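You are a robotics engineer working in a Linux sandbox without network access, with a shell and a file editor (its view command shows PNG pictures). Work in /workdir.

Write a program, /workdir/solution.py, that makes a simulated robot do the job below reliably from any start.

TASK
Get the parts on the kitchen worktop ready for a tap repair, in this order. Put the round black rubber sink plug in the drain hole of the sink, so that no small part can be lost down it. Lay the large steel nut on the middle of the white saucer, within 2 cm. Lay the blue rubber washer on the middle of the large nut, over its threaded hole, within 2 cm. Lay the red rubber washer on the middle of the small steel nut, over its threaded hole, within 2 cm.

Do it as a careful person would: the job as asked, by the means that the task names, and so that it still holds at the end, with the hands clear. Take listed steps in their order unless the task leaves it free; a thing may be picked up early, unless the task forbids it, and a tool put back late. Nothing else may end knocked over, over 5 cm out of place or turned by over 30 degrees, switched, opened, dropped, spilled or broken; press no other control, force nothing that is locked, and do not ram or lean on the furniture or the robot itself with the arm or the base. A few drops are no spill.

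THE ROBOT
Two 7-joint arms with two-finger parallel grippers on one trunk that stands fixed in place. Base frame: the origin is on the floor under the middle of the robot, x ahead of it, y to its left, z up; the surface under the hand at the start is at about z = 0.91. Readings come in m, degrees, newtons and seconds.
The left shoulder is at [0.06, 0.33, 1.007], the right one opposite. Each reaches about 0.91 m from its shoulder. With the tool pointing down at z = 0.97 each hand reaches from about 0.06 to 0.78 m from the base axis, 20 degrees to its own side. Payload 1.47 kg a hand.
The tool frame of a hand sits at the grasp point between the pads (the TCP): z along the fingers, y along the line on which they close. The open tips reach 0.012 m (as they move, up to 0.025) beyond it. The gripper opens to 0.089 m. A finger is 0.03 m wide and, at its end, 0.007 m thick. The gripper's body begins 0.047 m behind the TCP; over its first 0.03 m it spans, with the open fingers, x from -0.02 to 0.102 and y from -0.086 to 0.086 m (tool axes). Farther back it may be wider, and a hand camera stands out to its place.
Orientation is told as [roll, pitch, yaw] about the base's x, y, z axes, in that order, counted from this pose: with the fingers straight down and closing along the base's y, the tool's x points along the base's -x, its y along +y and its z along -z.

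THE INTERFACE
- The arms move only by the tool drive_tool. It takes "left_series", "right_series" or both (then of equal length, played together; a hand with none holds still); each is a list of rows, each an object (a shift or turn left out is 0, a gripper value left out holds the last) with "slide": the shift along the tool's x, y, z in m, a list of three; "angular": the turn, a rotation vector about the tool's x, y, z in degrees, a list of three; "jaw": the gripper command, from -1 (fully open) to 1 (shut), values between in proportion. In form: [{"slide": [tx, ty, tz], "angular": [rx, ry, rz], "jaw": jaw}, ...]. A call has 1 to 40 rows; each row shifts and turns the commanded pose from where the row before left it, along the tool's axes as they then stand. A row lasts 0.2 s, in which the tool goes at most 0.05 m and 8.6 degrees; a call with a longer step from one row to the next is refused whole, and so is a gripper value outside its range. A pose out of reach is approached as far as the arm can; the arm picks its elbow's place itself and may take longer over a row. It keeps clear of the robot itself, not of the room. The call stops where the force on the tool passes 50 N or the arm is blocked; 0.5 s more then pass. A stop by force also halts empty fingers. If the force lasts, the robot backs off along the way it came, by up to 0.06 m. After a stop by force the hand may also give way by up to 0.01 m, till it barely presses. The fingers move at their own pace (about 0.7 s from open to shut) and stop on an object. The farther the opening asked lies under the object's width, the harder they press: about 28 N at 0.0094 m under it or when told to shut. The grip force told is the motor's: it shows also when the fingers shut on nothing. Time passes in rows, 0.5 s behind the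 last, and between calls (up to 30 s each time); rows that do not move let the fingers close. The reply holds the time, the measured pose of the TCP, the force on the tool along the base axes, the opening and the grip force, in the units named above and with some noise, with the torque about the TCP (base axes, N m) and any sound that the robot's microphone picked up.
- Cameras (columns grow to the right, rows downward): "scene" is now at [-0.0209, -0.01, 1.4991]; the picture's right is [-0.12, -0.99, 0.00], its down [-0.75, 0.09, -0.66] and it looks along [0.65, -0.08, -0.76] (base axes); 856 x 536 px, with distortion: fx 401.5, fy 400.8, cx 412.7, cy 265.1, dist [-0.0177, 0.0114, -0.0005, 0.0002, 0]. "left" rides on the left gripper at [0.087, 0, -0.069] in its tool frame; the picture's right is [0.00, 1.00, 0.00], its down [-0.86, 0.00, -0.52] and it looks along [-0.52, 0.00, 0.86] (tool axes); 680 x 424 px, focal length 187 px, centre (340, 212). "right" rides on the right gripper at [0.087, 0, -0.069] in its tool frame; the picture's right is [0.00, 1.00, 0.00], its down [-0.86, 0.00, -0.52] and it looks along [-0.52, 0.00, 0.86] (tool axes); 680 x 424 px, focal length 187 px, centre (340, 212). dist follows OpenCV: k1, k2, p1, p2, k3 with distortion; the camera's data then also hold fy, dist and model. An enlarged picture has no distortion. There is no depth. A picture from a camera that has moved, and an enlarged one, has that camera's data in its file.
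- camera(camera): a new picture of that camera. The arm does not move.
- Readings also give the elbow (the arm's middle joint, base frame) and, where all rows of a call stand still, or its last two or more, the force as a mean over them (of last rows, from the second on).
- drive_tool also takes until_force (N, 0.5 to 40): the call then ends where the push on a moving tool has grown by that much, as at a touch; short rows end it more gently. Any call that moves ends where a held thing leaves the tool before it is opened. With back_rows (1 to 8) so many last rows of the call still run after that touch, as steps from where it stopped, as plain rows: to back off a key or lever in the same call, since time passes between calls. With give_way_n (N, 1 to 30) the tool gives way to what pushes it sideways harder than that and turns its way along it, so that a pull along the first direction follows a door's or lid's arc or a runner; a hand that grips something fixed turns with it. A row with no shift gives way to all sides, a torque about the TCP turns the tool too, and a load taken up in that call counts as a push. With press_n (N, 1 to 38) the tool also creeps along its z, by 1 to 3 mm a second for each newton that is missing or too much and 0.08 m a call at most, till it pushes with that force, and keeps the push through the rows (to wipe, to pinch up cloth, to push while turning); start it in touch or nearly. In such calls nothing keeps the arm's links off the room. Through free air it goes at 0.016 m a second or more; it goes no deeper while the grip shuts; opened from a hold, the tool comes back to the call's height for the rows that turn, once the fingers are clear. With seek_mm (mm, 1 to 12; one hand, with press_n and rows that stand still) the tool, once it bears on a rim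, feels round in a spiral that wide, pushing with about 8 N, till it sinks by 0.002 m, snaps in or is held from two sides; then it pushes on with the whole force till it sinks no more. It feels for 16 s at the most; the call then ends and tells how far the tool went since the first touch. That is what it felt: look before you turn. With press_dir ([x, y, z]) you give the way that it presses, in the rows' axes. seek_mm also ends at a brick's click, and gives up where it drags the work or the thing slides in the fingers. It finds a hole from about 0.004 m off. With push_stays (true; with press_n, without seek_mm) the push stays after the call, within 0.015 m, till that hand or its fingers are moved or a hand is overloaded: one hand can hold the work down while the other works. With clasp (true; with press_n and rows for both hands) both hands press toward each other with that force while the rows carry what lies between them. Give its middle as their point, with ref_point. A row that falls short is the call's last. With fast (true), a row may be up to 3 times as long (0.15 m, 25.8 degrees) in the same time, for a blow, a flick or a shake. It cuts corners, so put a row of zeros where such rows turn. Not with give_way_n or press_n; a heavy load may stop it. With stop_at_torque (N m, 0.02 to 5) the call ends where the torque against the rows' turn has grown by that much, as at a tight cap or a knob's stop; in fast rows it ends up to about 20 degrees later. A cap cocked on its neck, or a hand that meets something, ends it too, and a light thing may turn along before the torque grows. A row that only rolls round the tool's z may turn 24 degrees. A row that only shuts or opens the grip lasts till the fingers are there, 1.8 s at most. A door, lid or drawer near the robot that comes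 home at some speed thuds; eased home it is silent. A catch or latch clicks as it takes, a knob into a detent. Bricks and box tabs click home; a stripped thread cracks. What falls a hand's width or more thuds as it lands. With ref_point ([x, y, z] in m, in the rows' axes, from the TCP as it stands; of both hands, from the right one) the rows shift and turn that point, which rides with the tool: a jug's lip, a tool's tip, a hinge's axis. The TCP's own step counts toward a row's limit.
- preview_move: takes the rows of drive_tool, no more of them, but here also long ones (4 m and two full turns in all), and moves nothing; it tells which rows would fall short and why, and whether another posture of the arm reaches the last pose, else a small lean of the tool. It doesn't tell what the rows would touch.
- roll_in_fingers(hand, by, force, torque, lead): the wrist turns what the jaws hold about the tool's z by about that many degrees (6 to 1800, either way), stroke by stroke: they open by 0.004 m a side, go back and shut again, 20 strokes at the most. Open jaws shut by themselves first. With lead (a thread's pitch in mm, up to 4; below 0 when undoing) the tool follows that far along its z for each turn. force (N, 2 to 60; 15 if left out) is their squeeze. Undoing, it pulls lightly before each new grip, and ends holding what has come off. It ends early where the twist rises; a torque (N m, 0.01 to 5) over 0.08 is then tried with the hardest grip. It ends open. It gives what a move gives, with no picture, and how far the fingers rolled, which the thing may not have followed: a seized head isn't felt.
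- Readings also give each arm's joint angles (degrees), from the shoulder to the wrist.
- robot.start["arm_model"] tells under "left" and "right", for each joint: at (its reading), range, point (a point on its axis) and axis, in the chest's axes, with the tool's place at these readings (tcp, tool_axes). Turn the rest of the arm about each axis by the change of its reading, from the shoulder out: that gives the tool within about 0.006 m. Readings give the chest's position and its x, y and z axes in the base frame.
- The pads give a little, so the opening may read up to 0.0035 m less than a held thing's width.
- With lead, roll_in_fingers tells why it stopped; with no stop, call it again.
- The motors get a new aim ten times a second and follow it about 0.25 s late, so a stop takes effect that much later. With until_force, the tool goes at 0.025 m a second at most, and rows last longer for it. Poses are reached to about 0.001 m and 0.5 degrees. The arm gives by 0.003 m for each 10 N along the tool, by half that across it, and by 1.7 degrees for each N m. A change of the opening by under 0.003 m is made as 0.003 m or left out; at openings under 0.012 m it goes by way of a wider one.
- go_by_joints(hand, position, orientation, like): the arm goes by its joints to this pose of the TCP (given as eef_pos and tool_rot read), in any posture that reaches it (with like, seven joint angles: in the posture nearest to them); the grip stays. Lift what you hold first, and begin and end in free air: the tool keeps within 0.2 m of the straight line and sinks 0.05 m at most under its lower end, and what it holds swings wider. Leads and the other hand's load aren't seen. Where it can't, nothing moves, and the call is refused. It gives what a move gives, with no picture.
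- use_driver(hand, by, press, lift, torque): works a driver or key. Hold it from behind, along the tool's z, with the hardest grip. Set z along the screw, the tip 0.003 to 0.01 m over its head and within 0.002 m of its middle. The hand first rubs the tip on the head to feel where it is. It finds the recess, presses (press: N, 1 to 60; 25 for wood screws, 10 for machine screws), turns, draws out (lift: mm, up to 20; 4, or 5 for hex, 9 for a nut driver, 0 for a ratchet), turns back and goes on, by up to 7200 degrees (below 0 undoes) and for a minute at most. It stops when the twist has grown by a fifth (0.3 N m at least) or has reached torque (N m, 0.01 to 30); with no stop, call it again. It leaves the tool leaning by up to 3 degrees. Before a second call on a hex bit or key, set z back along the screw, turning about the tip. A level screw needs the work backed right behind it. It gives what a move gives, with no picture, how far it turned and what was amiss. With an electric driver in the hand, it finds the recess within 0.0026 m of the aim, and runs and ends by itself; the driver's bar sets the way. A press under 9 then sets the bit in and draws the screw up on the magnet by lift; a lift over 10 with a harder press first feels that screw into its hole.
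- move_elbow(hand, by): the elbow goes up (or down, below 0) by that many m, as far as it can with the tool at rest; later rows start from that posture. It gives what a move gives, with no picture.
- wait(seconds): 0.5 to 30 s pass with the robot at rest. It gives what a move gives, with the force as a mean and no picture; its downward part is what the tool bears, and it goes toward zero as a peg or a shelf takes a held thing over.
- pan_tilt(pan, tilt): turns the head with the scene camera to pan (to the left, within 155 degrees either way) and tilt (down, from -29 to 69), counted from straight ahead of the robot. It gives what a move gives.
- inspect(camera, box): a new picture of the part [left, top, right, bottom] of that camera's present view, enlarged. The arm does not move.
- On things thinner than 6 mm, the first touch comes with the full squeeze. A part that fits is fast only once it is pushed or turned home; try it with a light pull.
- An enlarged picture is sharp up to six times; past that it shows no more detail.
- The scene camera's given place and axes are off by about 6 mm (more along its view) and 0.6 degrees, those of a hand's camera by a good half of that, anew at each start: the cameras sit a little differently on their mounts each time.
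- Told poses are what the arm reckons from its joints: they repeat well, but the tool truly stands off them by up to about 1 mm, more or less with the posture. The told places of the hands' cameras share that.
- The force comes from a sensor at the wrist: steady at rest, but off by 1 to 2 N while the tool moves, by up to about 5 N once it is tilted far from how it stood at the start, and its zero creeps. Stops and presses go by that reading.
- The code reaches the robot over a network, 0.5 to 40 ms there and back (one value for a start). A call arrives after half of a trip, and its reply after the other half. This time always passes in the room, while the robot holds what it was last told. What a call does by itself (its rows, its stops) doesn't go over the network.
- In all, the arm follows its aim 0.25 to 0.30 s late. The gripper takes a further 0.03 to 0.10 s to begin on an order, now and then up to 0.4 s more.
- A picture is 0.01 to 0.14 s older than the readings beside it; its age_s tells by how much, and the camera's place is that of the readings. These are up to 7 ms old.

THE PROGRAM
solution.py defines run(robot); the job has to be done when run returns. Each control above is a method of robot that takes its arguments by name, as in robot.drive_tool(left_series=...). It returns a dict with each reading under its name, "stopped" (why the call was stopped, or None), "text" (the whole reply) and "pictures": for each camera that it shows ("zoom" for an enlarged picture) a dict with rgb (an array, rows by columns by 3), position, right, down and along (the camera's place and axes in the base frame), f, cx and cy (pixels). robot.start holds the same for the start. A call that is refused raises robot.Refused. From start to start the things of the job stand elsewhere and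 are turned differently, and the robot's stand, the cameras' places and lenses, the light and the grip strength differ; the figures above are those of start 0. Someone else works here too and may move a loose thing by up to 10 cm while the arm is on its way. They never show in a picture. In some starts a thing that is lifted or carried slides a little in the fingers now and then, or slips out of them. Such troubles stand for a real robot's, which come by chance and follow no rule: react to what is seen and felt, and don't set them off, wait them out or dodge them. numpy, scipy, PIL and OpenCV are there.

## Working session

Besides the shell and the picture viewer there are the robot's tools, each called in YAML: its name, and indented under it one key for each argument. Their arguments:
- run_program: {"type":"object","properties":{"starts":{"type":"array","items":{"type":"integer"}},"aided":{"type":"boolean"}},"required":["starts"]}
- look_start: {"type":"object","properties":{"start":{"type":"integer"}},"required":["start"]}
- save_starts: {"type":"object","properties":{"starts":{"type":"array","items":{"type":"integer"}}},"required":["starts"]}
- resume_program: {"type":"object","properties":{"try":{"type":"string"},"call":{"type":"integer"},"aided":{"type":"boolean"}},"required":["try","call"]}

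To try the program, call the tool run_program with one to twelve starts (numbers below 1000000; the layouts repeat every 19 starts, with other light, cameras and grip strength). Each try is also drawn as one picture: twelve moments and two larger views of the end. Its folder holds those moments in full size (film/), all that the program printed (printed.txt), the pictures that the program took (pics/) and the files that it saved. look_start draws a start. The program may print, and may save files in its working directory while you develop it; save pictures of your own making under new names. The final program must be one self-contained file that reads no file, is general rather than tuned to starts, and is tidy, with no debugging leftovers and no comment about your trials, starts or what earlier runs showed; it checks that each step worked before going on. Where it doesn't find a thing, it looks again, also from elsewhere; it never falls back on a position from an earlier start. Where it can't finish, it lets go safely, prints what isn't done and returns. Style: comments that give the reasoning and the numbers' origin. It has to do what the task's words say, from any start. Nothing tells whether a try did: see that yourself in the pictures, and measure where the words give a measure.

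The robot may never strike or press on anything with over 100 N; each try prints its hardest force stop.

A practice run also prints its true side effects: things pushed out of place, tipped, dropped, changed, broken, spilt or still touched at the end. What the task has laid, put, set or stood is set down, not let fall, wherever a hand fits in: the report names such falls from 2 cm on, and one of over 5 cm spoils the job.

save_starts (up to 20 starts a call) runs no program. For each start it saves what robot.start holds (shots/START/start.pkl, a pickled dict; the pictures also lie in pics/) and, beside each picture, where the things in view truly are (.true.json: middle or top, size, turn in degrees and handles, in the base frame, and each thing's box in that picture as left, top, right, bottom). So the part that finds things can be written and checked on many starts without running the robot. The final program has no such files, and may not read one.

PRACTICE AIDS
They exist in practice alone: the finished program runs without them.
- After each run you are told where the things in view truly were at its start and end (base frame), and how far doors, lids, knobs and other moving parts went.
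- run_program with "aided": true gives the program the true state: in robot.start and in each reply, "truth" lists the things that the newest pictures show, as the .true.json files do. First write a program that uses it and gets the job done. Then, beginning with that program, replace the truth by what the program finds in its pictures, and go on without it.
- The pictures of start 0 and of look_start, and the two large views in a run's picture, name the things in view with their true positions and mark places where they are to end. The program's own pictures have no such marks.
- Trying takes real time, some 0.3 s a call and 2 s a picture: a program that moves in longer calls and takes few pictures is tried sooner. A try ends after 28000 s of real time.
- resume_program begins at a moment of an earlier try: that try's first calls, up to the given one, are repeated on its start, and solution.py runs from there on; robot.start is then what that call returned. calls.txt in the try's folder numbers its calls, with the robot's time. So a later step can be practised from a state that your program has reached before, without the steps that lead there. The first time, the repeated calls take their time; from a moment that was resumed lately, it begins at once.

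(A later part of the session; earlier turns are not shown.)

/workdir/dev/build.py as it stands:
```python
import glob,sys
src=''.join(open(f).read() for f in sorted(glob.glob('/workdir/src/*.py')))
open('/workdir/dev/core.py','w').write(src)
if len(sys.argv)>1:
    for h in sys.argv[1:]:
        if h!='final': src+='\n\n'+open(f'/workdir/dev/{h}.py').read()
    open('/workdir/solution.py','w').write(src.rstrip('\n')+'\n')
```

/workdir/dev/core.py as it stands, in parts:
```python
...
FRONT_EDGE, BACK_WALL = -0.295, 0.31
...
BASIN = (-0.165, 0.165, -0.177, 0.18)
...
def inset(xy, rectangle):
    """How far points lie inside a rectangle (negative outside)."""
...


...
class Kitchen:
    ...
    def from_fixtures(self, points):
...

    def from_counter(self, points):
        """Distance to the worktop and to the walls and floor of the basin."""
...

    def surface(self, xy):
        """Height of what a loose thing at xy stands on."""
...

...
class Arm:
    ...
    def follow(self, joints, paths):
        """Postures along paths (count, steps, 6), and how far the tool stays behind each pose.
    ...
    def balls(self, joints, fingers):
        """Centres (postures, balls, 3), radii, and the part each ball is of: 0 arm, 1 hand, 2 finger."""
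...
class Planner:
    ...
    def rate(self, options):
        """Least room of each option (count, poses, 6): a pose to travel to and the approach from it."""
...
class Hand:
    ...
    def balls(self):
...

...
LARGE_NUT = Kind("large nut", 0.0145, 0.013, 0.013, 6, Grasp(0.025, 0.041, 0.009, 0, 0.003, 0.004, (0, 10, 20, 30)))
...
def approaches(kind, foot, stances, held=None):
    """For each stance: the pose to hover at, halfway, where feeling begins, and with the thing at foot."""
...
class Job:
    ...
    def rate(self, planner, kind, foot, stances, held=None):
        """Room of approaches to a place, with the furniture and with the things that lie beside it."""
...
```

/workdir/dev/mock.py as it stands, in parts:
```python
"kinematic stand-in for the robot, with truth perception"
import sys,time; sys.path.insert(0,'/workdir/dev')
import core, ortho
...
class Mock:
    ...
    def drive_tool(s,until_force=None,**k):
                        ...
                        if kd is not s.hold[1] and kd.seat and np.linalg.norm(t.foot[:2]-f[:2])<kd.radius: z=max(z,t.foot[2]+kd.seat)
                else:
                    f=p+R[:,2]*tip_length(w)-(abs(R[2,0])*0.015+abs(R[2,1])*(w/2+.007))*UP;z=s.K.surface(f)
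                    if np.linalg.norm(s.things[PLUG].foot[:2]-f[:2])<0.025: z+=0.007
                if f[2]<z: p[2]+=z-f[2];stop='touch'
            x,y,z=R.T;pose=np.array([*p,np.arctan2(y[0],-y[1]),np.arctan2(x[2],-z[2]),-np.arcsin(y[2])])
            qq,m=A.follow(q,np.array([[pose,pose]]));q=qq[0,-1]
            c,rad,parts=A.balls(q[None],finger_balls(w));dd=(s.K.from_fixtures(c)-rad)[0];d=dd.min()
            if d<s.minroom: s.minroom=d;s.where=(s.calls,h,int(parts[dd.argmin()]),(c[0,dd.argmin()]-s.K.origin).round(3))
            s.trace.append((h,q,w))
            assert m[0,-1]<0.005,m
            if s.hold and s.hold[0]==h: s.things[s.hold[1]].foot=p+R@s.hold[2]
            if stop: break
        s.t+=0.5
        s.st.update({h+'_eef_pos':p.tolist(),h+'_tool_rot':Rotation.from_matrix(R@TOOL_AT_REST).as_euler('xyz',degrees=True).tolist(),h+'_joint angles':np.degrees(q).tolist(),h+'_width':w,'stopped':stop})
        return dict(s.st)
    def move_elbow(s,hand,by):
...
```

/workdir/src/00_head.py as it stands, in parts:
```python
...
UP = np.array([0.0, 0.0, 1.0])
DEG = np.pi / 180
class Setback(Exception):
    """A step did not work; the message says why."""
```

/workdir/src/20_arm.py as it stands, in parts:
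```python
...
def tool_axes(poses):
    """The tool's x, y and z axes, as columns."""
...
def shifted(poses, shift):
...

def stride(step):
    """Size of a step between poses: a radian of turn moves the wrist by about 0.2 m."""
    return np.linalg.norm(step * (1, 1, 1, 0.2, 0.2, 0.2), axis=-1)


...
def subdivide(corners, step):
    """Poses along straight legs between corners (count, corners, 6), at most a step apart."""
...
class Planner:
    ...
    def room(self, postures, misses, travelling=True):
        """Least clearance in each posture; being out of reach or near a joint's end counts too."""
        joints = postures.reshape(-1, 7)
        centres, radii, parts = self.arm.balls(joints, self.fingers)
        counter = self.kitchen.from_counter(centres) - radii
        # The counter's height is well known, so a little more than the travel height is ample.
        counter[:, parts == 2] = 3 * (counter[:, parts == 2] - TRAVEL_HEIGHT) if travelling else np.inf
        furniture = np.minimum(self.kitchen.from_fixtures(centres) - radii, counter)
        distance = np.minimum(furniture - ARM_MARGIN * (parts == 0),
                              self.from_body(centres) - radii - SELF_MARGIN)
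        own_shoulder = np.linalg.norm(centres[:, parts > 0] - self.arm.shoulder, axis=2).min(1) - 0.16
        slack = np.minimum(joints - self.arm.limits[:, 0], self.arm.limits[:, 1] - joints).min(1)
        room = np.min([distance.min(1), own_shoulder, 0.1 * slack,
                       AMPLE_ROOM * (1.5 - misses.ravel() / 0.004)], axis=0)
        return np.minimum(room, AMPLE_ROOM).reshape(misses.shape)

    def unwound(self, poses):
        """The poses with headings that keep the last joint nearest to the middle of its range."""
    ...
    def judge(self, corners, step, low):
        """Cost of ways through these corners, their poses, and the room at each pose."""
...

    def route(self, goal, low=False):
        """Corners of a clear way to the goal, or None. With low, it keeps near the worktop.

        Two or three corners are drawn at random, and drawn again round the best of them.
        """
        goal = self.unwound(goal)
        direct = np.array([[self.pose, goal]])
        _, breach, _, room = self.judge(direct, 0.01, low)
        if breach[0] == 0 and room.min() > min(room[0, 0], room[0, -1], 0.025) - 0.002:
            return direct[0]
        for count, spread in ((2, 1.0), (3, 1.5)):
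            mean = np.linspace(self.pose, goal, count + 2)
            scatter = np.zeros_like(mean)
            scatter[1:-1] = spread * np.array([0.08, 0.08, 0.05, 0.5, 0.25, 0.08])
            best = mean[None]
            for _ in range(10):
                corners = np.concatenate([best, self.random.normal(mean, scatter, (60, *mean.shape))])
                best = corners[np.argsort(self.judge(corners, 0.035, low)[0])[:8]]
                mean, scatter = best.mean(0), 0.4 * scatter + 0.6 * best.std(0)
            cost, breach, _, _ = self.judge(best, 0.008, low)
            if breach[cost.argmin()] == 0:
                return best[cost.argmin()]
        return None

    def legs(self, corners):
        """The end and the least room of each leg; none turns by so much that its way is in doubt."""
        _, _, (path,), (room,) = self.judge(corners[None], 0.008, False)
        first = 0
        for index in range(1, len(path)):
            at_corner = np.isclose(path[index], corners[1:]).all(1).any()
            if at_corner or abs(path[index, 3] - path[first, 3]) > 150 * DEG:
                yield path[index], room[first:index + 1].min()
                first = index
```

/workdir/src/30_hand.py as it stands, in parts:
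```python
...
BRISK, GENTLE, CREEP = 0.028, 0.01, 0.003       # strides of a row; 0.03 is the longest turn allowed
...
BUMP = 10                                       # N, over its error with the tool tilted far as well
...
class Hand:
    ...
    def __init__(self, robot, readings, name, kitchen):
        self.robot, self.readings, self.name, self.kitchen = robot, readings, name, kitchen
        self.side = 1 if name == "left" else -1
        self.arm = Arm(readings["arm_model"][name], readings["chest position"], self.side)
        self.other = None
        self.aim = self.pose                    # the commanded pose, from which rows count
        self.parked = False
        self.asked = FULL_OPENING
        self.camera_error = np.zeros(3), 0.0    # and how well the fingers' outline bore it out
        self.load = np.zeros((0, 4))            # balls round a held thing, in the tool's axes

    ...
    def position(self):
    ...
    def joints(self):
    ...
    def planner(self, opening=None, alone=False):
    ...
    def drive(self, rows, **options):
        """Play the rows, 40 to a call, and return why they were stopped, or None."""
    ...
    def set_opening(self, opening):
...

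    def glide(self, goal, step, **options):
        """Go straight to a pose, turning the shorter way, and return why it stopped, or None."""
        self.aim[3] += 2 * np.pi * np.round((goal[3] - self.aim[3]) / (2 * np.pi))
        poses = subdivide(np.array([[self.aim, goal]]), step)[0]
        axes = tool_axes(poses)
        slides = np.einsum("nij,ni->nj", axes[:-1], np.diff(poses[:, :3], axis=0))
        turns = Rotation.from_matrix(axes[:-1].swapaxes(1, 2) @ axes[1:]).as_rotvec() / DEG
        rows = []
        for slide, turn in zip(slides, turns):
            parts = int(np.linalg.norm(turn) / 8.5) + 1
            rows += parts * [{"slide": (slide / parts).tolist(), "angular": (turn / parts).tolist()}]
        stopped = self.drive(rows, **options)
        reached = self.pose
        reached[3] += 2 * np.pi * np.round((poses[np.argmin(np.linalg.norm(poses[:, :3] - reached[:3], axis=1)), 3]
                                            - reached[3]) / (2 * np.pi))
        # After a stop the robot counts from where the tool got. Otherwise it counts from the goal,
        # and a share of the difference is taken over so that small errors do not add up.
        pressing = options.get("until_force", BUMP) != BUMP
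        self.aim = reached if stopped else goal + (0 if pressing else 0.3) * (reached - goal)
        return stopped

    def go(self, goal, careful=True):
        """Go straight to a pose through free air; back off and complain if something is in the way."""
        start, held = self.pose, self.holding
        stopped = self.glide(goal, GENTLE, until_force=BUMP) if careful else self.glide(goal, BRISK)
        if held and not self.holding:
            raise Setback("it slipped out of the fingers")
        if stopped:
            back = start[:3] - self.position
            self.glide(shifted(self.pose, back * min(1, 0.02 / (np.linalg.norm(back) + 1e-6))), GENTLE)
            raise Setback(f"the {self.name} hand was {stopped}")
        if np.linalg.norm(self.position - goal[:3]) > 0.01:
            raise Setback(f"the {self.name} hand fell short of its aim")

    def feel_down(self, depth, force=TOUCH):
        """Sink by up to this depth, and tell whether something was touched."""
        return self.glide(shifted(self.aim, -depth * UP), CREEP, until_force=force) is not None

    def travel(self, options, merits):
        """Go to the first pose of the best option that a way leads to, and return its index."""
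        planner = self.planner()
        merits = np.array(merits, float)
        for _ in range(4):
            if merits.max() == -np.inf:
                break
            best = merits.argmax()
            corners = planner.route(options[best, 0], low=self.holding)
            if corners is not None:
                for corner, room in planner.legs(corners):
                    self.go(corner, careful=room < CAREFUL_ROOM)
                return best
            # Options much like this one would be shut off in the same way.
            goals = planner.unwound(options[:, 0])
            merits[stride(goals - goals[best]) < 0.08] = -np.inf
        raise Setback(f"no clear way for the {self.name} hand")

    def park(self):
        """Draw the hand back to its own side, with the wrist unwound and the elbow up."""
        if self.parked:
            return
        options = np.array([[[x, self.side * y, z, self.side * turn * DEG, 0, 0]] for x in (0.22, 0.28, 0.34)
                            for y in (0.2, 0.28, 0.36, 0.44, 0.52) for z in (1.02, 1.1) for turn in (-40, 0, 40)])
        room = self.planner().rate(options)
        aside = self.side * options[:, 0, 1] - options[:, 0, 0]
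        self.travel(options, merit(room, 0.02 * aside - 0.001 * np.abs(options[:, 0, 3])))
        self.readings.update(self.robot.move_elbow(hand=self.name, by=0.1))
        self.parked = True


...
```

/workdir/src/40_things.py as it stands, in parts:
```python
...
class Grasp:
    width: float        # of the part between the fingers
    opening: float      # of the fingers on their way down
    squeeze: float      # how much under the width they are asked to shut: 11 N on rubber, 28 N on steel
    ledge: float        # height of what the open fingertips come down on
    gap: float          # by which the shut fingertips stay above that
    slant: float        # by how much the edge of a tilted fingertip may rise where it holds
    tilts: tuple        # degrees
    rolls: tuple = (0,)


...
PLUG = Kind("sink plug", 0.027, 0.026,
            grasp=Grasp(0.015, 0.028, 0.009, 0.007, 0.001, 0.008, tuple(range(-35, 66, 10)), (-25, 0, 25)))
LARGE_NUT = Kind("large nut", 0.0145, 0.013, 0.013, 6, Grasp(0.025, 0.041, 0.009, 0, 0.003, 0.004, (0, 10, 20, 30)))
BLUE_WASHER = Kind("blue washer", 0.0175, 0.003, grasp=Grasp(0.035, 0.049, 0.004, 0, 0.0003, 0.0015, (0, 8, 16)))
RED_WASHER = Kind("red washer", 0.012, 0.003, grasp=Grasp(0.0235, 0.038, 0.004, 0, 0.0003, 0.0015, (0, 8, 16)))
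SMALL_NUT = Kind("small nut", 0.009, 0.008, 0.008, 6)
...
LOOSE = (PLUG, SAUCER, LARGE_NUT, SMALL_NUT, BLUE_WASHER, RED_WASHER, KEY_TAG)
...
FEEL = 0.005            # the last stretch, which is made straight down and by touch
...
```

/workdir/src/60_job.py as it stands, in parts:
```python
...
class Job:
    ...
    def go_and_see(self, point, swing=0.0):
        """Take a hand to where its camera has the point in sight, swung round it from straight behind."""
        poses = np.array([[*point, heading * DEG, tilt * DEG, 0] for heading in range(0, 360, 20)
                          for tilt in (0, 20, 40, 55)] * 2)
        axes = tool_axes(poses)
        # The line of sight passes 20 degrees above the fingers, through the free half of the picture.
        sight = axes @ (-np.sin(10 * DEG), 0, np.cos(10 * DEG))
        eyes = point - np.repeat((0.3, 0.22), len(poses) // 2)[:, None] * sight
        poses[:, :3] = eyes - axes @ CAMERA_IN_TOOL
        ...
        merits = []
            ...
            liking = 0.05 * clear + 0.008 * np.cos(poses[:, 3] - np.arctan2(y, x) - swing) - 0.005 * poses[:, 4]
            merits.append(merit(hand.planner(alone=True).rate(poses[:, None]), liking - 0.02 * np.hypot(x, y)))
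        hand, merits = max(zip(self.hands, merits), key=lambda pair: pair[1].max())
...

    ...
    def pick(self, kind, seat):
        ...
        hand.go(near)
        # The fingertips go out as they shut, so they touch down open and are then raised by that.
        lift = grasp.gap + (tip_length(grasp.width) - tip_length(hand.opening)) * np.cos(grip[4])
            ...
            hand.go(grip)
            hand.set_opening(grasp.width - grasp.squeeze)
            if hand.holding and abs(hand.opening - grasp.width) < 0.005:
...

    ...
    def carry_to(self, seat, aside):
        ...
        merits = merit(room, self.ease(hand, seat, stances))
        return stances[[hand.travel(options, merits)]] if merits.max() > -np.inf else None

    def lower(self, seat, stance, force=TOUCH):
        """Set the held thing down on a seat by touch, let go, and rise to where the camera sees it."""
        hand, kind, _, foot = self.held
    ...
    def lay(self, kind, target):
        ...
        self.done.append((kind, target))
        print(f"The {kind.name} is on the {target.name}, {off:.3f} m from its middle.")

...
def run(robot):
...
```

```bash
cd /workdir
python3 - <<'EOF'
def sub(f,a,b):
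    s=open(f).read(); assert a in s,(f,a); open(f,'w').write(s.replace(a,b,1))
f='src/30_hand.py'
s=open(f).read()
a=s.index('    def glide('); b=s.index('    def feel_down(self')
s=s[:a]+'''    def glide(self, goal, step, **options):
        """Go straight to a pose, turning the shorter way, and return why it stopped, or None."""
        start = goal - between(self.aim, goal)
        poses = subdivide(np.array([[start, goal]]), step)[0]
        axes = tool_axes(poses)
        slides = np.einsum("nij,ni->nj", axes[:-1], np.diff(poses[:, :3], axis=0))
        turns = Rotation.from_matrix(axes[:-1].swapaxes(1, 2) @ axes[1:]).as_rotvec() / DEG
        rows = []
        for slide, turn in zip(slides, turns):
            parts = int(np.linalg.norm(turn) / 8.5) + 1
            rows += parts * [{"slide": (slide / parts).tolist(), "angular": (turn / parts).tolist()}]
        stopped = self.drive(rows, **options)
        # After a stop the robot counts from the place on the line that the tool got to.
        line = np.linspace(start, goal, 400)
        self.aim = line[stride(between(line, self.pose)).argmin() if stopped else -1]
        return stopped

    def go(self, goal, careful=True):
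        """Go straight to a pose through free air; back off and complain if something is in the way."""
        start, held = self.aim, self.holding
        stopped = self.glide(goal, GENTLE, until_force=BUMP) if careful else self.glide(goal, BRISK)
        if stopped and not (held and not self.holding):
            back = between(self.aim, start)
            self.glide(self.aim + back * min(1, 0.02 / (stride(back) + 1e-6)), GENTLE)
        # Taking over a share of a small miss keeps the rows' rounding from adding up.
        miss = between(self.aim, self.pose)
        self.aim = self.aim + miss * (0.3 if stride(miss) < 0.004 else 1)
        if held and not self.holding:
            raise Setback("it slipped out of the fingers")
        if stopped:
            raise Setback(f"the {self.name} hand was {stopped}")
        if stride(miss) > 0.01:
            raise Setback(f"the {self.name} hand fell short of its aim")

'''+s[b:]
s=s.replace('''            corners = planner.route(options[best, 0], low=self.holding)
            if corners is not None:
''','''            corners = planner.route(options[best, 0], self.way_in, low=self.holding)
            if corners is not None:
                if stride(corners[-1] - corners[0]) > 0.08:
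                    self.way_in = corners
''')
s=s.replace("        self.parked = False\n        self.asked","        self.way_in = None                      # the corners of its last long way\n        self.parked = False\n        self.asked")
open(f,'w').write(s)
f='src/20_arm.py'
sub(f,'''def stride(step):''','''def between(start, end):
    """The step from pose to pose, with the heading turning the shorter way."""
    step = end - start
    step[..., 3] = (step[..., 3] + np.pi) % (2 * np.pi) - np.pi
    return step


def stride(step):''')
s=open(f).read()
a=s.index('    def route('); b=s.index('    def legs(self')
s=s[:a]+'''    def route(self, goal, way_in, low):
        """Corners of a clear way to the goal, or None. With low, it keeps near the worktop.

        Corners are drawn at random round a first guess, and drawn again round the best of them.
        The guesses are the straight line and, out of a tight place, the way that led into it.
        """
        goal = self.unwound(goal)
        direct = np.array([[self.pose, goal]])
        _, breach, _, room = self.judge(direct, 0.01, low)
        if breach[0] == 0 and room.min() > min(room[0, 0], room[0, -1], 0.025) - 0.002:
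            return direct[0]
        guesses = [(np.linspace(self.pose, goal, 4), 1.0), (np.linspace(self.pose, goal, 5), 1.5)]
        if way_in is not None:
            back = self.unwound(way_in[-2::-1][:3])
            guesses.insert(1, (np.vstack([self.pose, back, (back[-1] + goal) / 2, goal]), 0.4))
        for mean, spread in guesses:
            scatter = np.zeros_like(mean)
            scatter[1:-1] = spread * np.array([0.08, 0.08, 0.05, 0.5, 0.25, 0.08])
            best = mean[None]
            for _ in range(10):
                # Each corner is drawn with a spread of its own, so that a good one may stay put.
                draws = self.random.normal(mean, scatter * self.random.uniform(0, 1.6, (60, len(mean), 1)))
                corners = np.concatenate([best, draws])
                best = corners[np.argsort(self.judge(corners, 0.03, low)[0])[:8]]
                mean, scatter = best.mean(0), 0.5 * scatter + 0.5 * best.std(0)
            cost, breach, _, _ = self.judge(best, 0.008, low)
            if breach[cost.argmin()] == 0:
                return best[cost.argmin()]
        return None

'''+s[b:]
open(f,'w').write(s)
f='src/40_things.py'
sub(f,"gap: float          # by which the shut fingertips stay above that","gap: float          # by which the fingertips rise again; off a thin ring they would ride over it")
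sub(f,"11 N on rubber","8 N on rubber")
sub(f,"0.009, 0.007, 0.001, 0.008","0.009, 0.007, 0, 0.008")
sub(f,"Grasp(0.035, 0.049, 0.004, 0, 0.0003,","Grasp(0.0342, 0.048, 0.0036, 0, 0,")
sub(f,"Grasp(0.0235, 0.038, 0.004, 0, 0.0003,","Grasp(0.0228, 0.037, 0.0036, 0, 0,")
sub(f,"Grasp(0.025, 0.041, 0.009, 0, 0.003,","Grasp(0.025, 0.041, 0.009, 0, 0.004,")
f='src/60_job.py'
s=open(f).read()
a=s.index('        # The fingertips go out as they shut'); b=s.index('            hand.set_opening(grasp.width - grasp.squeeze)')
s=s[:a]+'''        touched = hand.feel_down(FEEL + grasp.gap + grasp.ledge + 0.005)
        if touched and abs(hand.position[2] + grasp.gap - grip[2]) < 0.0045:
            if grasp.gap:
                hand.go(shifted(hand.aim, grasp.gap * UP))
'''+s[b:]
s=s.replace('''        return stances[[hand.travel(options, merits)]] if merits.max() > -np.inf else None''','''        try:
            return stances[[hand.travel(options, merits)]]
        except NoWay:
            return None''')
open(f,'w').write(s)
sub('src/30_hand.py','raise Setback(f"no clear way','raise NoWay(f"no clear way')
sub('src/00_head.py','''says why."""
''','''says why."""


class NoWay(Setback):
    """No way to the goal was found, and nothing has moved."""
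''')
EOF
cat > dev/stress.py <<'EOF'
import sys; sys.path.insert(0,'/workdir/dev')
import mock; from mock import *
import io,contextlib,traceback
mock.VERB=False
for seed in range(int(sys.argv[1]),int(sys.argv[2])):
    rng=np.random.default_rng(seed); i=seed%19; m=Mock(i); mv=''
    if seed>=19:
      for _ in range(100):
        k=PLUG if len(sys.argv)>3 else LOOSE[rng.integers(6)]; a=rng.uniform(0,6.28); p=m.things[k].foot+rng.uniform(.04,.1)*np.array([np.cos(a),np.sin(a),0]); l=p-m.K.origin
        if m.K.from_fixtures((p+.01*UP)[None])[0]>k.radius+.01 and inset(l,BASIN)<-k.radius and l[0]>FRONT_EDGE+k.radius and all(np.linalg.norm(t.foot-p)>kk.radius+k.radius+.02 for kk,t in m.things.items() if kk is not k): break
      p[2]=m.K.surface(p); m.things[k].foot=p; mv=f'{k.name} {l[:2].round(3)}'
    t=time.time(); out=io.StringIO()
    with contextlib.redirect_stdout(out):
        try: run(m)
        except Exception as e: print('ABORT',repr(e),traceback.format_exc()[-300:] if not isinstance(e,Setback) else '')
    msg=[l for l in out.getvalue().split('\n') if l and 'its middle' not in l]
    print(seed,i,mv,'t',round(m.t),'pics',m.pics,'cpu',round(time.time()-t),'room %.3f'%m.minroom,sorted(set(msg))[:9],len(msg) or '',flush=True)
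EOF
sed -i 's/if d<s.minroom:/if d<s.minroom and s.calls>6:/' dev/mock.py
python3 dev/build.py log aid verb; export OMP_NUM_THREADS=1; (timeout 550 python3 dev/stress.py 0 30 p > /tmp/a.txt 2>&1 & timeout 550 python3 dev/stress.py 30 57 p > /tmp/b.txt 2>&1; wait); cat /tmp/a.txt /tmp/b.txt | cut -c1-260
```

```text
0 0  t 107 pics 28 cpu 6 room 0.029 [] 
1 1  t 110 pics 39 cpu 8 room 0.028 [] 
2 2  t 132 pics 38 cpu 9 room 0.034 [] 
3 3  t 114 pics 26 cpu 6 room 0.033 [] 
4 4  t 135 pics 24 cpu 9 room 0.023 [] 
5 5  t 118 pics 27 cpu 8 room 0.030 [] 
6 6  t 116 pics 24 cpu 8 room 0.023 [] 
7 7  t 118 pics 37 cpu 8 room 0.027 [] 
8 8  t 178 pics 44 cpu 11 room 0.033 [] 
9 9  t 110 pics 43 cpu 8 room 0.036 [] 
10 10  t 130 pics 27 cpu 7 room 0.009 [] 
11 11  t 159 pics 36 cpu 11 room 0.011 [] 
12 12  t 113 pics 38 cpu 9 room 0.027 [] 
13 13  t 95 pics 22 cpu 9 room 0.028 ['Not done: the blue washer is not on the large nut.', 'Not done: the large nut is not on the saucer.', 'Not done: the red washer is not on the small nut.', 'Setback: no clear way for the left hand.'] 9
14 14  t 160 pics 26 cpu 9 room 0.030 [] 
15 15  t 109 pics 27 cpu 7 room 0.032 [] 
16 16  t 119 pics 26 cpu 8 room 0.024 [] 
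17 17  t 139 pics 26 cpu 8 room 0.018 [] 
18 18  t 153 pics 37 cpu 11 room 0.009 [] 
19 0 sink plug [-0.045 -0.259] t 104 pics 28 cpu 7 room 0.032 [] 
20 1 sink plug [ 0.064 -0.407] t 108 pics 38 cpu 9 room 0.023 [] 
21 2 sink plug [ 0.204 -0.324] t 137 pics 37 cpu 10 room 0.024 [] 
22 3 sink plug [-0.04  -0.255] t 115 pics 26 cpu 7 room 0.033 [] 
23 4 sink plug [ 0.155 -0.465] t 131 pics 23 cpu 10 room 0.031 [] 
24 5 sink plug [ 0.105 -0.459] t 116 pics 27 cpu 7 room 0.026 [] 
25 6 sink plug [ 0.047 -0.356] t 120 pics 24 cpu 7 room 0.019 [] 
26 7 sink plug [ 0.101 -0.443] t 111 pics 24 cpu 7 room 0.030 [] 
27 8 sink plug [ 0.189 -0.33 ] t 188 pics 43 cpu 11 room 0.012 [] 
28 9 sink plug [ 0.089 -0.538] t 111 pics 44 cpu 7 room 0.036 [] 
29 10 sink plug [ 0.198 -0.406] t 129 pics 27 cpu 7 room 0.014 [] 
30 11 sink plug [ 0.211 -0.276] t 130 pics 37 cpu 8 room 0.021 [] 
31 12 sink plug [ 0.246 -0.265] t 119 pics 38 cpu 10 room 0.027 [] 
32 13 sink plug [ 0.227 -0.189] t 90 pics 22 cpu 8 room 0.031 ['Not done: the blue washer is not on the large nut.', 'Not done: the large nut is not on the saucer.', 'Not done: the red washer is not on the small nut.', 'Setback: no clear way for the left hand.
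33 14 sink plug [-0.083 -0.413] t 160 pics 26 cpu 8 room 0.033 [] 
34 15 sink plug [ 0.126 -0.39 ] t 117 pics 27 cpu 7 room 0.030 [] 
35 16 sink plug [-0.051 -0.228] t 106 pics 26 cpu 7 room 0.032 [] 
36 17 sink plug [ 0.104 -0.41 ] t 139 pics 27 cpu 7 room 0.016 [] 
37 18 sink plug [ 0.163 -0.381] t 149 pics 27 cpu 9 room 0.017 [] 
38 0 sink plug [-0.016 -0.3  ] t 101 pics 28 cpu 6 room 0.033 [] 
39 1 sink plug [ 0.005 -0.474] t 119 pics 38 cpu 10 room 0.019 [] 
40 2 sink plug [ 0.23  -0.265] t 132 pics 38 cpu 11 room 0.034 [] 
41 3 sink plug [ 0.03  -0.344] t 120 pics 26 cpu 8 room 0.022 [] 
42 4 sink plug [ 0.192 -0.457] t 134 pics 23 cpu 11 room 0.027 [] 
43 5 sink plug [ 0.143 -0.462] t 117 pics 27 cpu 9 room 0.029 [] 
44 6 sink plug [-0.044 -0.206] t 106 pics 24 cpu 7 room 0.033 [] 
45 7 sink plug [ 0.091 -0.478] t 111 pics 24 cpu 7 room 0.031 [] 
46 8 sink plug [ 0.245 -0.299] t 178 pics 44 cpu 10 room 0.028 [] 
47 9 sink plug [ 0.029 -0.548] t 111 pics 49 cpu 8 room 0.032 [] 
48 10 sink plug [ 0.073 -0.379] t 116 pics 26 cpu 9 room 0.025 [] 
49 11 sink plug [ 0.182 -0.375] t 149 pics 29 cpu 9 room 0.029 [] 
50 12 sink plug [ 0.231 -0.328] t 114 pics 37 cpu 13 room 0.012 [] 
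51 13 sink plug [ 0.242 -0.273] t 91 pics 22 cpu 9 room 0.026 ['Not done: the blue washer is not on the large nut.', 'Not done: the large nut is not on the saucer.', 'Not done: the red washer is not on the small nut.', 'Setback: no clear way for the left hand.
52 14 sink plug [-0.07  -0.488] t 168 pics 26 cpu 8 room 0.020 [] 
53 15 sink plug [ 0.205 -0.463] t 191 pics 23 cpu 20 room 0.023 ["ABORT NoWay('no clear way for the left hand') "] 1
54 16 sink plug [ 0.015 -0.296] t 113 pics 26 cpu 7 room 0.031 [] 
55 17 sink plug [ 0.099 -0.45 ] t 125 pics 27 cpu 7 room 0.029 [] 
56 18 sink plug [ 0.18  -0.346] t 129 pics 27 cpu 9 room 0.011 [] 
```

```bash
cd /workdir && export OMP_NUM_THREADS=1; python3 dev/mock.py v 13 | head -20; python3 dev/mock.py v 8 14 | grep -v middle | cut -c1-130
```

```text
== start 13 plug [ 0.187 -0.252  0.145]
    right [-0.355 -0.865  1.02 ] [0. 0. 0.] merit 0.041 n 78 q [ -4. -57. -30. 145. -24.  88. -21.] 0.9s
    left [-0.355  0.095  1.1  ] [40.  0.  0.] merit 0.0387 n 68 q [-19. -56.  -7. 136.  -6.  99.  15.] 0.2s
    left [-0.071 -0.237  1.034] [340.  20.   0.] merit 0.0794 n 28 q [-14. -14.  38. 124.   9.  47.  -0.] 0.1s
    left [-0.355  0.095  1.1  ] [40.  0.  0.] merit 0.0387 n 74 q [-32. -55.  -1. 136.  -1.  99.   7.] 0.1s
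    right [-0.021 -0.403  1.034] [20. 20.  0.] merit 0.078 n 27 q [-45.   9.  78. 110. -17.  50.  21.] 0.2s
    right [-0.295 -0.865  1.02 ] [0. 0. 0.] merit 0.0398 n 66 q [-146.   66.  135.  137.  -41.   98.    5.] 0.8s
    left [ 0.152 -0.167  1.034] [300.  20.   0.] merit 0.0703 n 12 q [ -5.  35.  20.  65.   4.  69. -50.] 1.0s
    left [ 0.188 -0.219  0.988] [315.  29. -25.] merit 0.0263 n 497 q [ -5.  53.  24.  48.  18.  72. -34.] 0.1s
    left [-0.036  0.026  0.849] [324.  29.   0.] merit 0.0376 n 41 q [-36.   5.  28. 139.  51.  23. -90.] 0.8s
The sink plug is on the drain, 0.000 m from its middle.
Setback: no clear way for the left hand.
Setback: no clear way for the left hand.
Setback: no clear way for the left hand.
Setback: no clear way for the left hand.
Setback: no clear way for the left hand.
Setback: no clear way for the left hand.
    left [-0.235  0.175  1.02 ] [0. 0. 0.] merit 0.0386 n 59 q [-53. -29.  15. 134.   8.  74. -42.] 0.7s
Not done: the large nut is not on the saucer.
Not done: the blue washer is not on the large nut.
== start 8 plug [ 0.208 -0.274  0.145]
    left [-0.305  0.095  1.1  ] [40.  0.  0.] merit 0.0387 n 70 q [-19. -56.  -7. 136.  -6.  99.  16.] 0.2s
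    right [-0.305 -0.865  1.02 ] [0. 0. 0.] merit 0.041 n 78 q [-23. -50. -19. 146. -14.  83. -33.] 0.2s
    left [-0.071 -0.237  1.034] [340.  20.   0.] merit 0.0802 n 25 q [-10. -25.  36. 132.  16.  49.  -3.] 0.1s
    left [-0.245  0.175  1.02 ] [0. 0. 0.] merit 0.0398 n 77 q [-30. -38.  -8. 141.  -5.  77. -35.] 0.1s
    right [-0.021 -0.403  1.034] [20. 20.  0.] merit 0.0788 n 30 q [-34. -14.  63. 119.  12.  48.   3.] 0.7s
    right [-0.305 -0.865  1.02 ] [0. 0. 0.] merit 0.041 n 76 q [-41. -47.  -7. 146.  -5.  81. -44.] 0.1s
    left [ 0.183 -0.155  1.034] [280.  20.   0.] merit 0.0731 n 11 q [ -3.  36.  15.  60.  11.  78. -73.] 0.8s
    left [ 0.208 -0.251  0.984] [271.  31.   0.] merit 0.0345 n 534 q [  0.  50.  20.  50.  16.  75. -80.] 0.1s
    left [-0.037  0.027  0.839] [324.  31.   0.] merit 0.0372 n 39 q [ -22.   -2.   12.  148.   66.   24. -104.] 0.9s
    left [-0.265 -0.626  0.98 ] [294.   0.   0.] merit 0.0259 n 7 q [ 46.  44.  46.  63. -30.  85.  20.] 1.1s
    left [-0.14 -0.58  0.98] [300.   0.   0.] merit 0.038 n 59 q [ 37.  46.  44.  58. -30.  86.  13.] 0.1s
    left [-0.245  0.175  1.02 ] [0. 0. 0.] merit 0.0398 n 76 q [-29. -38.  -9. 141.  -6.  77. -35.] 0.1s
    right [-0.14 -0.58  0.98] [0. 0. 0.] merit 0.0379 n 20 q [-32. -36.  41. 139.  24.  72.  -5.] 0.6s
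    right [-0.015 -0.583  0.985] [6. 0. 0.] merit 0.038 n 60 q [-46.  -5.  56. 117.   4.  66.   2.] 0.1s
    right [-0.156 -0.737  0.976] [0. 0. 0.] merit 0.038 n 62 q [-47. -36.  30. 143.  19.  70. -29.] 0.1s
    right [-0.015 -0.583  0.993] [6. 0. 0.] merit 0.038 n 60 q [-51.  -6.  61. 116.   6.  67.   1.] 0.1s
    right [-0.24  -0.922  0.976] [330.   0.   0.] merit 0.0377 n 72 q [-71. -29.  20. 141.  11.  67. -27.] 0.1s
    right [-0.191 -0.702  0.984] [54.  0.  0.] merit 0.0362 n 24 q [-35. -44.  23. 148.  17.  75. -76.] 0.1s
    right [-0.305 -0.865  1.1  ] [40.  0.  0.] merit 0.0403 n 40 q [-49. -44.  -0. 131.  -0.  93. -89.] 0.5s
   calls 102 pics 44 robot t 178 cpu 11 min room 0.0334 (34, 'left', 1, array([-0.03 , -0.064,  1.015]))
== start 14 plug [-0.014 -0.439  0.145]
    left [-0.305  0.095  1.1  ] [40.  0.  0.] merit 0.0387 n 72 q [-24. -55.  -5. 136.  -4.  99.  12.] 0.2s
    right [-0.305 -0.865  1.02 ] [0. 0. 0.] merit 0.041 n 78 q [-11. -54. -26. 145. -21.  86. -26.] 0.2s
    left [-0.071 -0.237  1.034] [340.  20.   0.] merit 0.0802 n 25 q [-10. -25.  37. 132.  16.  49.  -3.] 0.1s
    left [-0.013 -0.44   0.985] [325.  -2.  -0.] merit 0.0378 n 885 q [ 14.  40.  47.  68. -28.  84.  22.] 0.5s
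    left [-0.02   0.002  0.84 ] [354.  -2.   0.] merit 0.0378 n 52 q [-23.   8.  21. 131.  -4.  44.  -5.] 1.0s
    left [-0.25  -0.671  0.982] [277.  10.   0.] merit 0.0112 n 12 q [ 46.  46.  46.  62. -31.  73.   3.] 1.3s
    left [-0.063 -0.574  0.982] [294.  10.   0.] merit 0.0379 n 25 q [ 30.  44.  42.  63. -28.  72.   1.] 0.1s
    left [-0.245  0.175  1.02 ] [0. 0. 0.] merit 0.0398 n 77 q [-32. -38.  -7. 141.  -4.  77. -36.] 0.1s
    right [-0.06 -0.58  0.98] [354.   0.   0.] merit 0.0379 n 26 q [-41. -17.  50. 126.  14.  66.   8.] 0.1s
    right [-0.017 -0.711  0.985] [348.   0.   0.] merit 0.038 n 53 q [-51.  -6.  45. 119.   5.  66.   4.] 0.1s
    right [-0.145 -0.605  0.976] [0. 0. 0.] merit 0.0379 n 49 q [-35. -38.  40. 141.  24.  72. -10.] 0.1s
    right [-0.017 -0.714  0.993] [354.   0.   0.] merit 0.038 n 60 q [-53.  -7.  46. 118.   5.  67.  -3.] 0.1s
    right [-0.246 -0.641  0.976] [45.  0.  0.] merit 0.0329 n 34 q [-24. -60.  24. 155.  21.  82. -59.] 0.1s
    right [-0.021 -0.57   0.984] [24.  0.  0.] merit 0.0379 n 60 q [-51.  -7.  62. 118.   7.  66. -16.] 0.1s
    right [-0.245 -0.865  1.02 ] [0. 0. 0.] merit 0.0398 n 46 q [-62. -39.  16. 141.  10.  78. -52.] 0.1s
   calls 92 pics 26 robot t 160 cpu 9 min room 0.03 (18, 'left', 1, array([-0.032, -0.326,  1.084]))
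```

```bash
cd /workdir && cat > dev/x.py <<'EOF'
import sys; sys.path.insert(0,'/workdir/dev')
import mock; from mock import *
np.set_printoptions(suppress=True,linewidth=200,precision=3)
mock.VERB=False
def explain(P,opt):
    opt=P.unwound(opt[None]); way=np.linspace(P.pose,opt[:,0],16,axis=1)
    q,ms=P.arm.follow(P.joints,np.concatenate([way,opt],1)); q=q[0,16:]
    c,rad,parts=P.arm.balls(q,P.fingers); d=np.minimum(P.kitchen.from_fixtures(c),np.where(parts==2,1,P.kitchen.from_counter(c)))-rad; b=P.from_body(c)-rad
    for k in (0,3):
        print('   q',np.degrees(q[k]).round(),'miss',ms[0,16+k].round(4),[d[k,parts==p].min().round(3) for p in (0,1,2)],'body',b[k].min().round(3),c[k,b[k].argmin()],'sh',np.linalg.norm(c[k,parts>0]-P.arm.shoulder,axis=1).min().round(3))
g=Job.grasps
def grasps(self,hand,kind,seat):
    st,me=g(self,hand,kind,seat)
    if kind is LARGE_NUT:
        P=hand.planner(.041,alone=True);room=self.rate(P,kind,self.known[kind].foot,st);print(hand.name,self.known[kind].foot,hand.pose,np.degrees(hand.joints).round())
        for i in np.argsort(-room)[:2]: print(' ',np.degrees(st[i,:3]).round(),room[i].round(4),me[i].round(4));explain(P,approaches(kind,self.known[kind].foot,st[[i]])[0])
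        if hand.name=='right': raise SystemExit
    return st,me
Job.grasps=grasps
for i in (14,8,13):
    try: run(Mock(i))
    except SystemExit: pass
m=Mock(0);print(m.start['arm_model']['left']['range'],m.start['arm_model']['left']['point'][:2],m.start['arm_model']['left']['axis'][:2])
EOF
OMP_NUM_THREADS=1 python3 dev/x.py | sed 's/np.float64//g'
```

```text
The sink plug is on the drain, 0.000 m from its middle.
left [ 0.276 -0.333  0.91 ] [ 0.526  0.345  0.84  -0.105 -0.029 -0.   ] [-23.  12.  21. 126.  -6.  45.  -3.]
  [277.  30.   0.] 0.035 -0.0167
   q [ 28.  31.  50.  97. -28.  34.   5.] miss 0.0 [(0.148), (0.098), (0.085)] body 0.161 [0.032 0.277 1.007] sh 0.596
   q [ 33.  36.  46.  95. -32.  32.   7.] miss 0.0 [(0.136), (0.062), (0.051)] body 0.158 [0.076 0.248 1.088] sh 0.612
  [277.  10.   0.] 0.035 0.0112
   q [ 45.  46.  47.  62. -33.  74.   3.] miss 0.0 [(0.147), (0.113), (0.088)] body 0.145 [0.068 0.236 1.076] sh 0.638
   q [ 45.  49.  46.  65. -34.  69.   4.] miss 0.0 [(0.143), (0.072), (0.049)] body 0.145 [0.071 0.235 1.073] sh 0.641
right [ 0.276 -0.333  0.91 ] [ 0.22 -0.52  1.02 -0.    0.   -0.  ] [-47. -47.  -2. 146.  -2.  81. -48.]
  [97. 20.  0.] 0.0092 0.0018
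   q [  -5.  -49.  -14.  153.    8.   82. -112.] miss 0.0 [(0.124), (0.109), (0.088)] body 0.133 [-0.01  -0.264  1.073] sh 0.174
   q [  -4.  -49.  -13.  160.    9.   75. -112.] miss 0.0 [(0.124), (0.07), (0.05)] body 0.133 [-0.01  -0.264  1.073] sh 0.171
  [97. 30.  0.] 0.009 -0.0019
   q [  -3.  -44.  -24.  151.   11.   84. -118.] miss 0.0 [(0.125), (0.098), (0.086)] body 0.137 [-0.006 -0.267  1.079] sh 0.18
   q [  -2.  -44.  -23.  158.   12.   77. -118.] miss 0.0001 [(0.126), (0.062), (0.051)] body 0.137 [-0.007 -0.267  1.079] sh 0.174
The sink plug is on the drain, 0.000 m from its middle.
left [ 0.26  -0.281  0.91 ] [ 0.506  0.359  0.839 -0.628  0.545 -0.   ] [ -20.    1.   14.  145.   65.   23. -102.]
  [174.   0.   0.] 0.035 0.0213
   q [  46.   44.   47.   63.  -31.   85. -100.] miss 0.0 [(0.151), (0.112), (0.087)] body 0.145 [0.065 0.238 1.079] sh 0.598
   q [ 44.  45.  46.  69. -31.  79. -99.] miss 0.0 [(0.149), (0.071), (0.047)] body 0.146 [0.069 0.238 1.078] sh 0.598
  [174.  10.   0.] 0.035 0.0074
   q [  48.   50.   44.   50.  -23.   92. -106.] miss 0.0 [(0.142), (0.113), (0.091)] body 0.141 [0.066 0.233 1.071] sh 0.604
   q [  45.   49.   44.   60.  -22.   84. -104.] miss 0.0 [(0.143), (0.072), (0.051)] body 0.144 [0.071 0.234 1.072] sh 0.601
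right [ 0.26  -0.281  0.91 ] [ 0.22 -0.52  1.02 -0.    0.   -0.  ] [-47. -47.  -2. 146.  -2.  81. -48.]
  [54.  0.  0.] 0.0177 0.0187
   q [-14. -62.  19. 157.  17.  84. -60.] miss 0.0 [(0.118), (0.112), (0.086)] body 0.108 [-0.163 -0.242  1.183] sh 0.179
   q [-13. -62.  22. 163.  20.  78. -61.] miss 0.0001 [(0.119), (0.071), (0.045)] body 0.112 [-0.166 -0.244  1.181] sh 0.178
  [174.  30.   0.] 0.0156 -0.0044
   q [  25.  -24.  -17.  137.    2.   95. -163.] miss 0.0 [(0.139), (0.098), (0.093)] body 0.161 [ 0.035 -0.275  1.007] sh 0.203
   q [  24.  -26.  -16.  144.    1.   90. -163.] miss 0.0 [(0.136), (0.062), (0.052)] body 0.161 [ 0.035 -0.275  1.007] sh 0.176
The sink plug is on the drain, 0.000 m from its middle.
left [ 0.587 -0.327  0.91 ] [ 0.557  0.358  0.849 -0.628  0.505 -0.   ] [-34.   8.  28. 137.  48.  21. -85.]
  [328.   0.   0.] -1.099 -inf
   q [41. 50.  3. 34.  0. 68. 27.] miss 0.1232 [(0.034), (0.1), (0.137)] body 0.149 [0.078 0.235 1.072] sh 0.71
   q [42. 50.  3. 34. -0. 68. 29.] miss 0.1316 [(0.034), (0.1), (0.143)] body 0.148 [0.076 0.234 1.072] sh 0.71
  [328.  10.   0.] -1.2358 -inf
   q [52. 68.  0. 21. -3. 85. 20.] miss 0.1466 [(0.105), (0.05), (0.211)] body 0.133 [0.071 0.22  1.045] sh 0.686
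   q [50. 68. -2. 21.  1. 85. 18.] miss 0.1472 [(0.107), (0.049), (0.208)] body 0.135 [0.073 0.22  1.045] sh 0.685
right [ 0.587 -0.327  0.91 ] [ 0.28 -0.52  1.02 -0.    0.   -0.  ] [-217.   38.  177.  141.   -2.   77.  -39.]
  [148.  20.   0.] -0.0152 -inf
   q [-184.  -29.  179.   74.   10.   95. -154.] miss 0.0 [(0.064), (0.109), (0.17)] body 0.249 [ 0.113 -0.334  1.104] sh 0.494
   q [-183.  -27.  179.   84.   10.   87. -154.] miss 0.0 [(0.086), (0.07), (0.162)] body 0.247 [ 0.11  -0.333  1.105] sh 0.479
  [148.  10.   0.] -0.0155 -inf
   q [-184.  -19.  182.   89.    4.   81. -151.] miss 0.0 [(0.07), (0.113), (0.174)] body 0.24 [ 0.096 -0.333  1.111] sh 0.475
   q [-184.  -19.  182.   95.    5.   74. -151.] miss 0.0 [(0.091), (0.072), (0.168)] body 0.24 [ 0.096 -0.332  1.111] sh 0.467
[[-175.0, 175.0], [-116.0, 118.0], [-175.0, 175.0], [-3.0, 181.0], [-175.0, 175.0], [-95.0, 178.0], [-175.0, 175.0]] [[0.06, 0.33, 0.0], [0.06, 0.33, 0.0]] [[0.0, 0.0, -1.0], [-0.5159, 0.8566, 0.0]]
```

```bash
cd /workdir && python3 - <<'EOF'
def sub(f,a,b):
    s=open(f).read(); assert a in s,(f,a); open(f,'w').write(s.replace(a,b,1))
f='src/20_arm.py'
sub(f,".min(1) - 0.16\n",".min(1) - 0.14\n")
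sub(f,'''        room = np.min([distance.min(1), own_shoulder, 0.1 * slack,
''','''        # Twisted past a right angle, the upper arm tends to roll over into a posture with little range.
        twist = 0.012 + 0.04 * np.maximum(100 * DEG - np.abs(joints[:, 2]), 0)
        room = np.min([distance.min(1), own_shoulder, 0.1 * slack, twist,
''')
sub('src/30_hand.py','''        self.readings.update(self.robot.move_elbow(hand=self.name, by=0.1))
''','''        if abs(self.joints[2]) < 90 * DEG:
            self.readings.update(self.robot.move_elbow(hand=self.name, by=0.1))
''')
sub('src/60_job.py',"liking - 0.02 * np.hypot(x, y)))","liking - 0.03 * np.hypot(x, y) - 0.012 * hand.parked))")
EOF
python3 dev/build.py log aid verb; export OMP_NUM_THREADS=1; (timeout 570 python3 dev/stress.py 0 45 p > /tmp/a.txt 2>&1 & timeout 570 python3 dev/stress.py 50 95 > /tmp/b.txt 2>&1; wait); cat /tmp/a.txt /tmp/b.txt | cut -c1-260 | awk '!/\[\] $/ || /room 0.00/ || /room -/ || / t 1[6-9]/'; wc -l /tmp/a.txt /tmp/b.txt
```

```text
11 11  t 179 pics 38 cpu 10 room 0.011 [] 
18 18  t 155 pics 37 cpu 12 room 0.009 [] 
23 4 sink plug [ 0.155 -0.465] t 139 pics 23 cpu 9 room 0.008 [] 
29 10 sink plug [ 0.198 -0.406] t 158 pics 27 cpu 7 room 0.009 [] 
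37 18 sink plug [ 0.163 -0.381] t 170 pics 27 cpu 11 room 0.017 ["ABORT NoWay('no clear way for the right hand') "] 1
56 18 large nut [-0.058 -0.521] t 173 pics 37 cpu 13 room 0.009 ["ABORT NoWay('no clear way for the right hand') "] 1
68 11 blue washer [-0.172 -0.477] t 179 pics 38 cpu 10 room 0.011 [] 
75 18 small nut [ 0.061 -0.774] t 155 pics 37 cpu 12 room 0.009 [] 
87 11 small nut [-0.087 -0.794] t 179 pics 38 cpu 10 room 0.011 [] 
  45 /tmp/a.txt
  45 /tmp/b.txt
  90 total
```

```bash
cd /workdir && sed -i 's/^mock.VERB=False/mock.VERB="v" in sys.argv/; s/k=PLUG if len(sys.argv)>3 else/k=PLUG if "p" in sys.argv else/' dev/stress.py && sed -i "s/    msg=\[l for/    if mock.VERB: print(out.getvalue())\n    msg=[l for/" dev/stress.py && OMP_NUM_THREADS=1 python3 dev/stress.py 37 38 p v | cut -c1-140;  OMP_NUM_THREADS=1 python3 dev/stress.py 56 57 v | cut -c1-140
```

```text
    right [-0.305 -1.145  1.1  ] [-40.   0.   0.] merit 0.0339 n 11 q [  1. -57.  18. 134.  16. 101.  54.] 1.4s
    left [-0.305 -0.425  1.02 ] [0. 0. 0.] merit 0.041 n 86 q [-12. -54. -26. 145. -20.  86. -26.] 0.1s
    left [-0.054 -0.332  1.034] [40. 20.  0.] merit 0.0614 n 42 q [-53. -11.  18. 124.   2.  47.   4.] 0.1s
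    left [ 0.149 -0.407  0.99 ] [300. -15.  25.] merit 0.0237 n 710 q [-36.  23.  28.  92. -42.  55. -47.] 0.8s
    left [0.004 0.006 0.851] [234. -15.   0.] merit 0.008 n 1 q [ -60.   68.   22.   36.  -23.   63. -172.] 1.1s
The sink plug is on the drain, 0.000 m from its middle.
    left [-0.156 -0.531  0.98 ] [350.   0.   0.] merit 0.0364 n 21 q [-63. -40.  39. 141.  25.  73. -49.] 1.1s
    left [ 0.01  -0.555  0.985] [324.   0.   0.] merit 0.0373 n 60 q [-72.   3.  66. 113.  -3.  66. -41.] 0.1s
The large nut is on the saucer, 0.000 m from its middle.
    left [-0.082 -0.606  0.976] [345.   0.   0.] merit 0.0379 n 61 q [-64. -31.  54. 131.  27.  70. -39.] 0.1s
    left [ 0.019 -0.548  0.993] [294.   0.   0.] merit 0.0362 n 60 q [-71.   6.  65. 109.  -6.  68. -69.] 0.1s
The blue washer is on the large nut, 0.000 m from its middle.
    left [-0.245 -0.425  1.02 ] [0. 0. 0.] merit 0.0398 n 24 q [-82. -45.  30. 140.  21.  81. -63.] 0.1s
    right [-0.056 -0.848  0.976] [15.  0.  0.] merit 0.0373 n 65 q [ 28.  25.  23.  84. -10.  73.  37.] 0.9s
    right [ 0.02  -0.817  0.984] [258.   0.   0.] merit 0.0329 n 29 q [ 42.  45.   3.  50.  -2.  86. 146.] 0.8s
The red washer is on the small nut, 0.000 m from its middle.
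ABORT NoWay('no clear way for the right hand') 

37 18 sink plug [ 0.163 -0.381] t 170 pics 27 cpu 11 room 0.017 ['    left [ 0.01  -0.555  0.985] [324.   0.   0.] merit 0.0373 n 60 q [-72.
    right [-0.305 -1.145  1.1  ] [-40.   0.   0.] merit 0.0339 n 11 q [  1. -57.  18. 134.  16. 101.  54.] 1.3s
    left [-0.305 -0.425  1.02 ] [0. 0. 0.] merit 0.041 n 86 q [-12. -54. -26. 145. -20.  86. -26.] 0.1s
    left [-0.054 -0.332  1.034] [40. 20.  0.] merit 0.0614 n 42 q [-53. -11.  18. 124.   2.  47.   4.] 0.1s
    left [-0.021 -0.403  1.034] [20. 20.  0.] merit 0.0736 n 44 q [-46. -12.  18. 125.   9.  47. -12.] 0.1s
    left [ 0.164 -0.452  1.013] [80. 55.  0.] merit 0.062 n 9 q [-27.  33.  39.  86. -77.  83. 110.] 0.1s
    left [ 0.194 -0.329  0.99 ] [20.  9. 25.] merit 0.0038 n 165 q [-31.  55.  43.  43. -60.  88.  15.] 0.7s
    left [-0.061 -0.261  0.996] [54.  9.  0.] merit 0.0378 n 51 q [-57.   6.  17. 108.  -5.  58.  16.] 1.6s
    left [-0.07  -0.27   0.987] [45. 15.  0.] merit 0.0384 n 1055 q [-58.  -1.  17. 119.  -1.  47.   5.] 0.1s
    left [-0.03  -0.022  0.842] [36. 15.  0.] merit 0.0376 n 8 q [-61.  52.  11.  66.  -4.  49. -17.] 0.7s
The sink plug is on the drain, 0.000 m from its middle.
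    left [-0.058 -0.521  0.98 ] [-10.   0.   0.] merit 0.0375 n 28 q [-61. -15.  44. 126.  11.  65. -32.] 1.0s
    left [ 0.006 -0.568  0.985] [0. 0. 0.] merit 0.038 n 55 q [-61.   0.  55. 114.  -0.  66.  -6.] 0.1s
The large nut is on the saucer, 0.000 m from its middle.
    left [-0.082 -0.606  0.976] [0. 0. 0.] merit 0.038 n 67 q [-56. -26.  48. 132.  21.  68. -19.] 0.1s
    left [ 0.006 -0.57   0.993] [6. 0. 0.] merit 0.038 n 60 q [-68.  -0.  62. 113.   0.  67.   0.] 0.1s
The blue washer is on the large nut, 0.000 m from its middle.
    left [-0.245 -0.425  1.02 ] [0. 0. 0.] merit 0.0398 n 34 q [-70. -41.  22. 141.  14.  79. -56.] 0.1s
    right [-0.056 -0.848  0.976] [15.  0.  0.] merit 0.0373 n 65 q [ 28.  25.  23.  84. -10.  73.  37.] 1.0s
    right [ 0.02  -0.817  0.984] [258.   0.   0.] merit 0.0329 n 29 q [ 42.  45.   3.  50.  -2.  86. 146.] 0.8s
The red washer is on the small nut, 0.000 m from its middle.
ABORT NoWay('no clear way for the right hand') 

56 18 large nut [-0.058 -0.521] t 173 pics 37 cpu 13 room 0.009 ['    left [ 0.006 -0.568  0.985] [0. 0. 0.] merit 0.038 n 55 q [-61.   0.  
```

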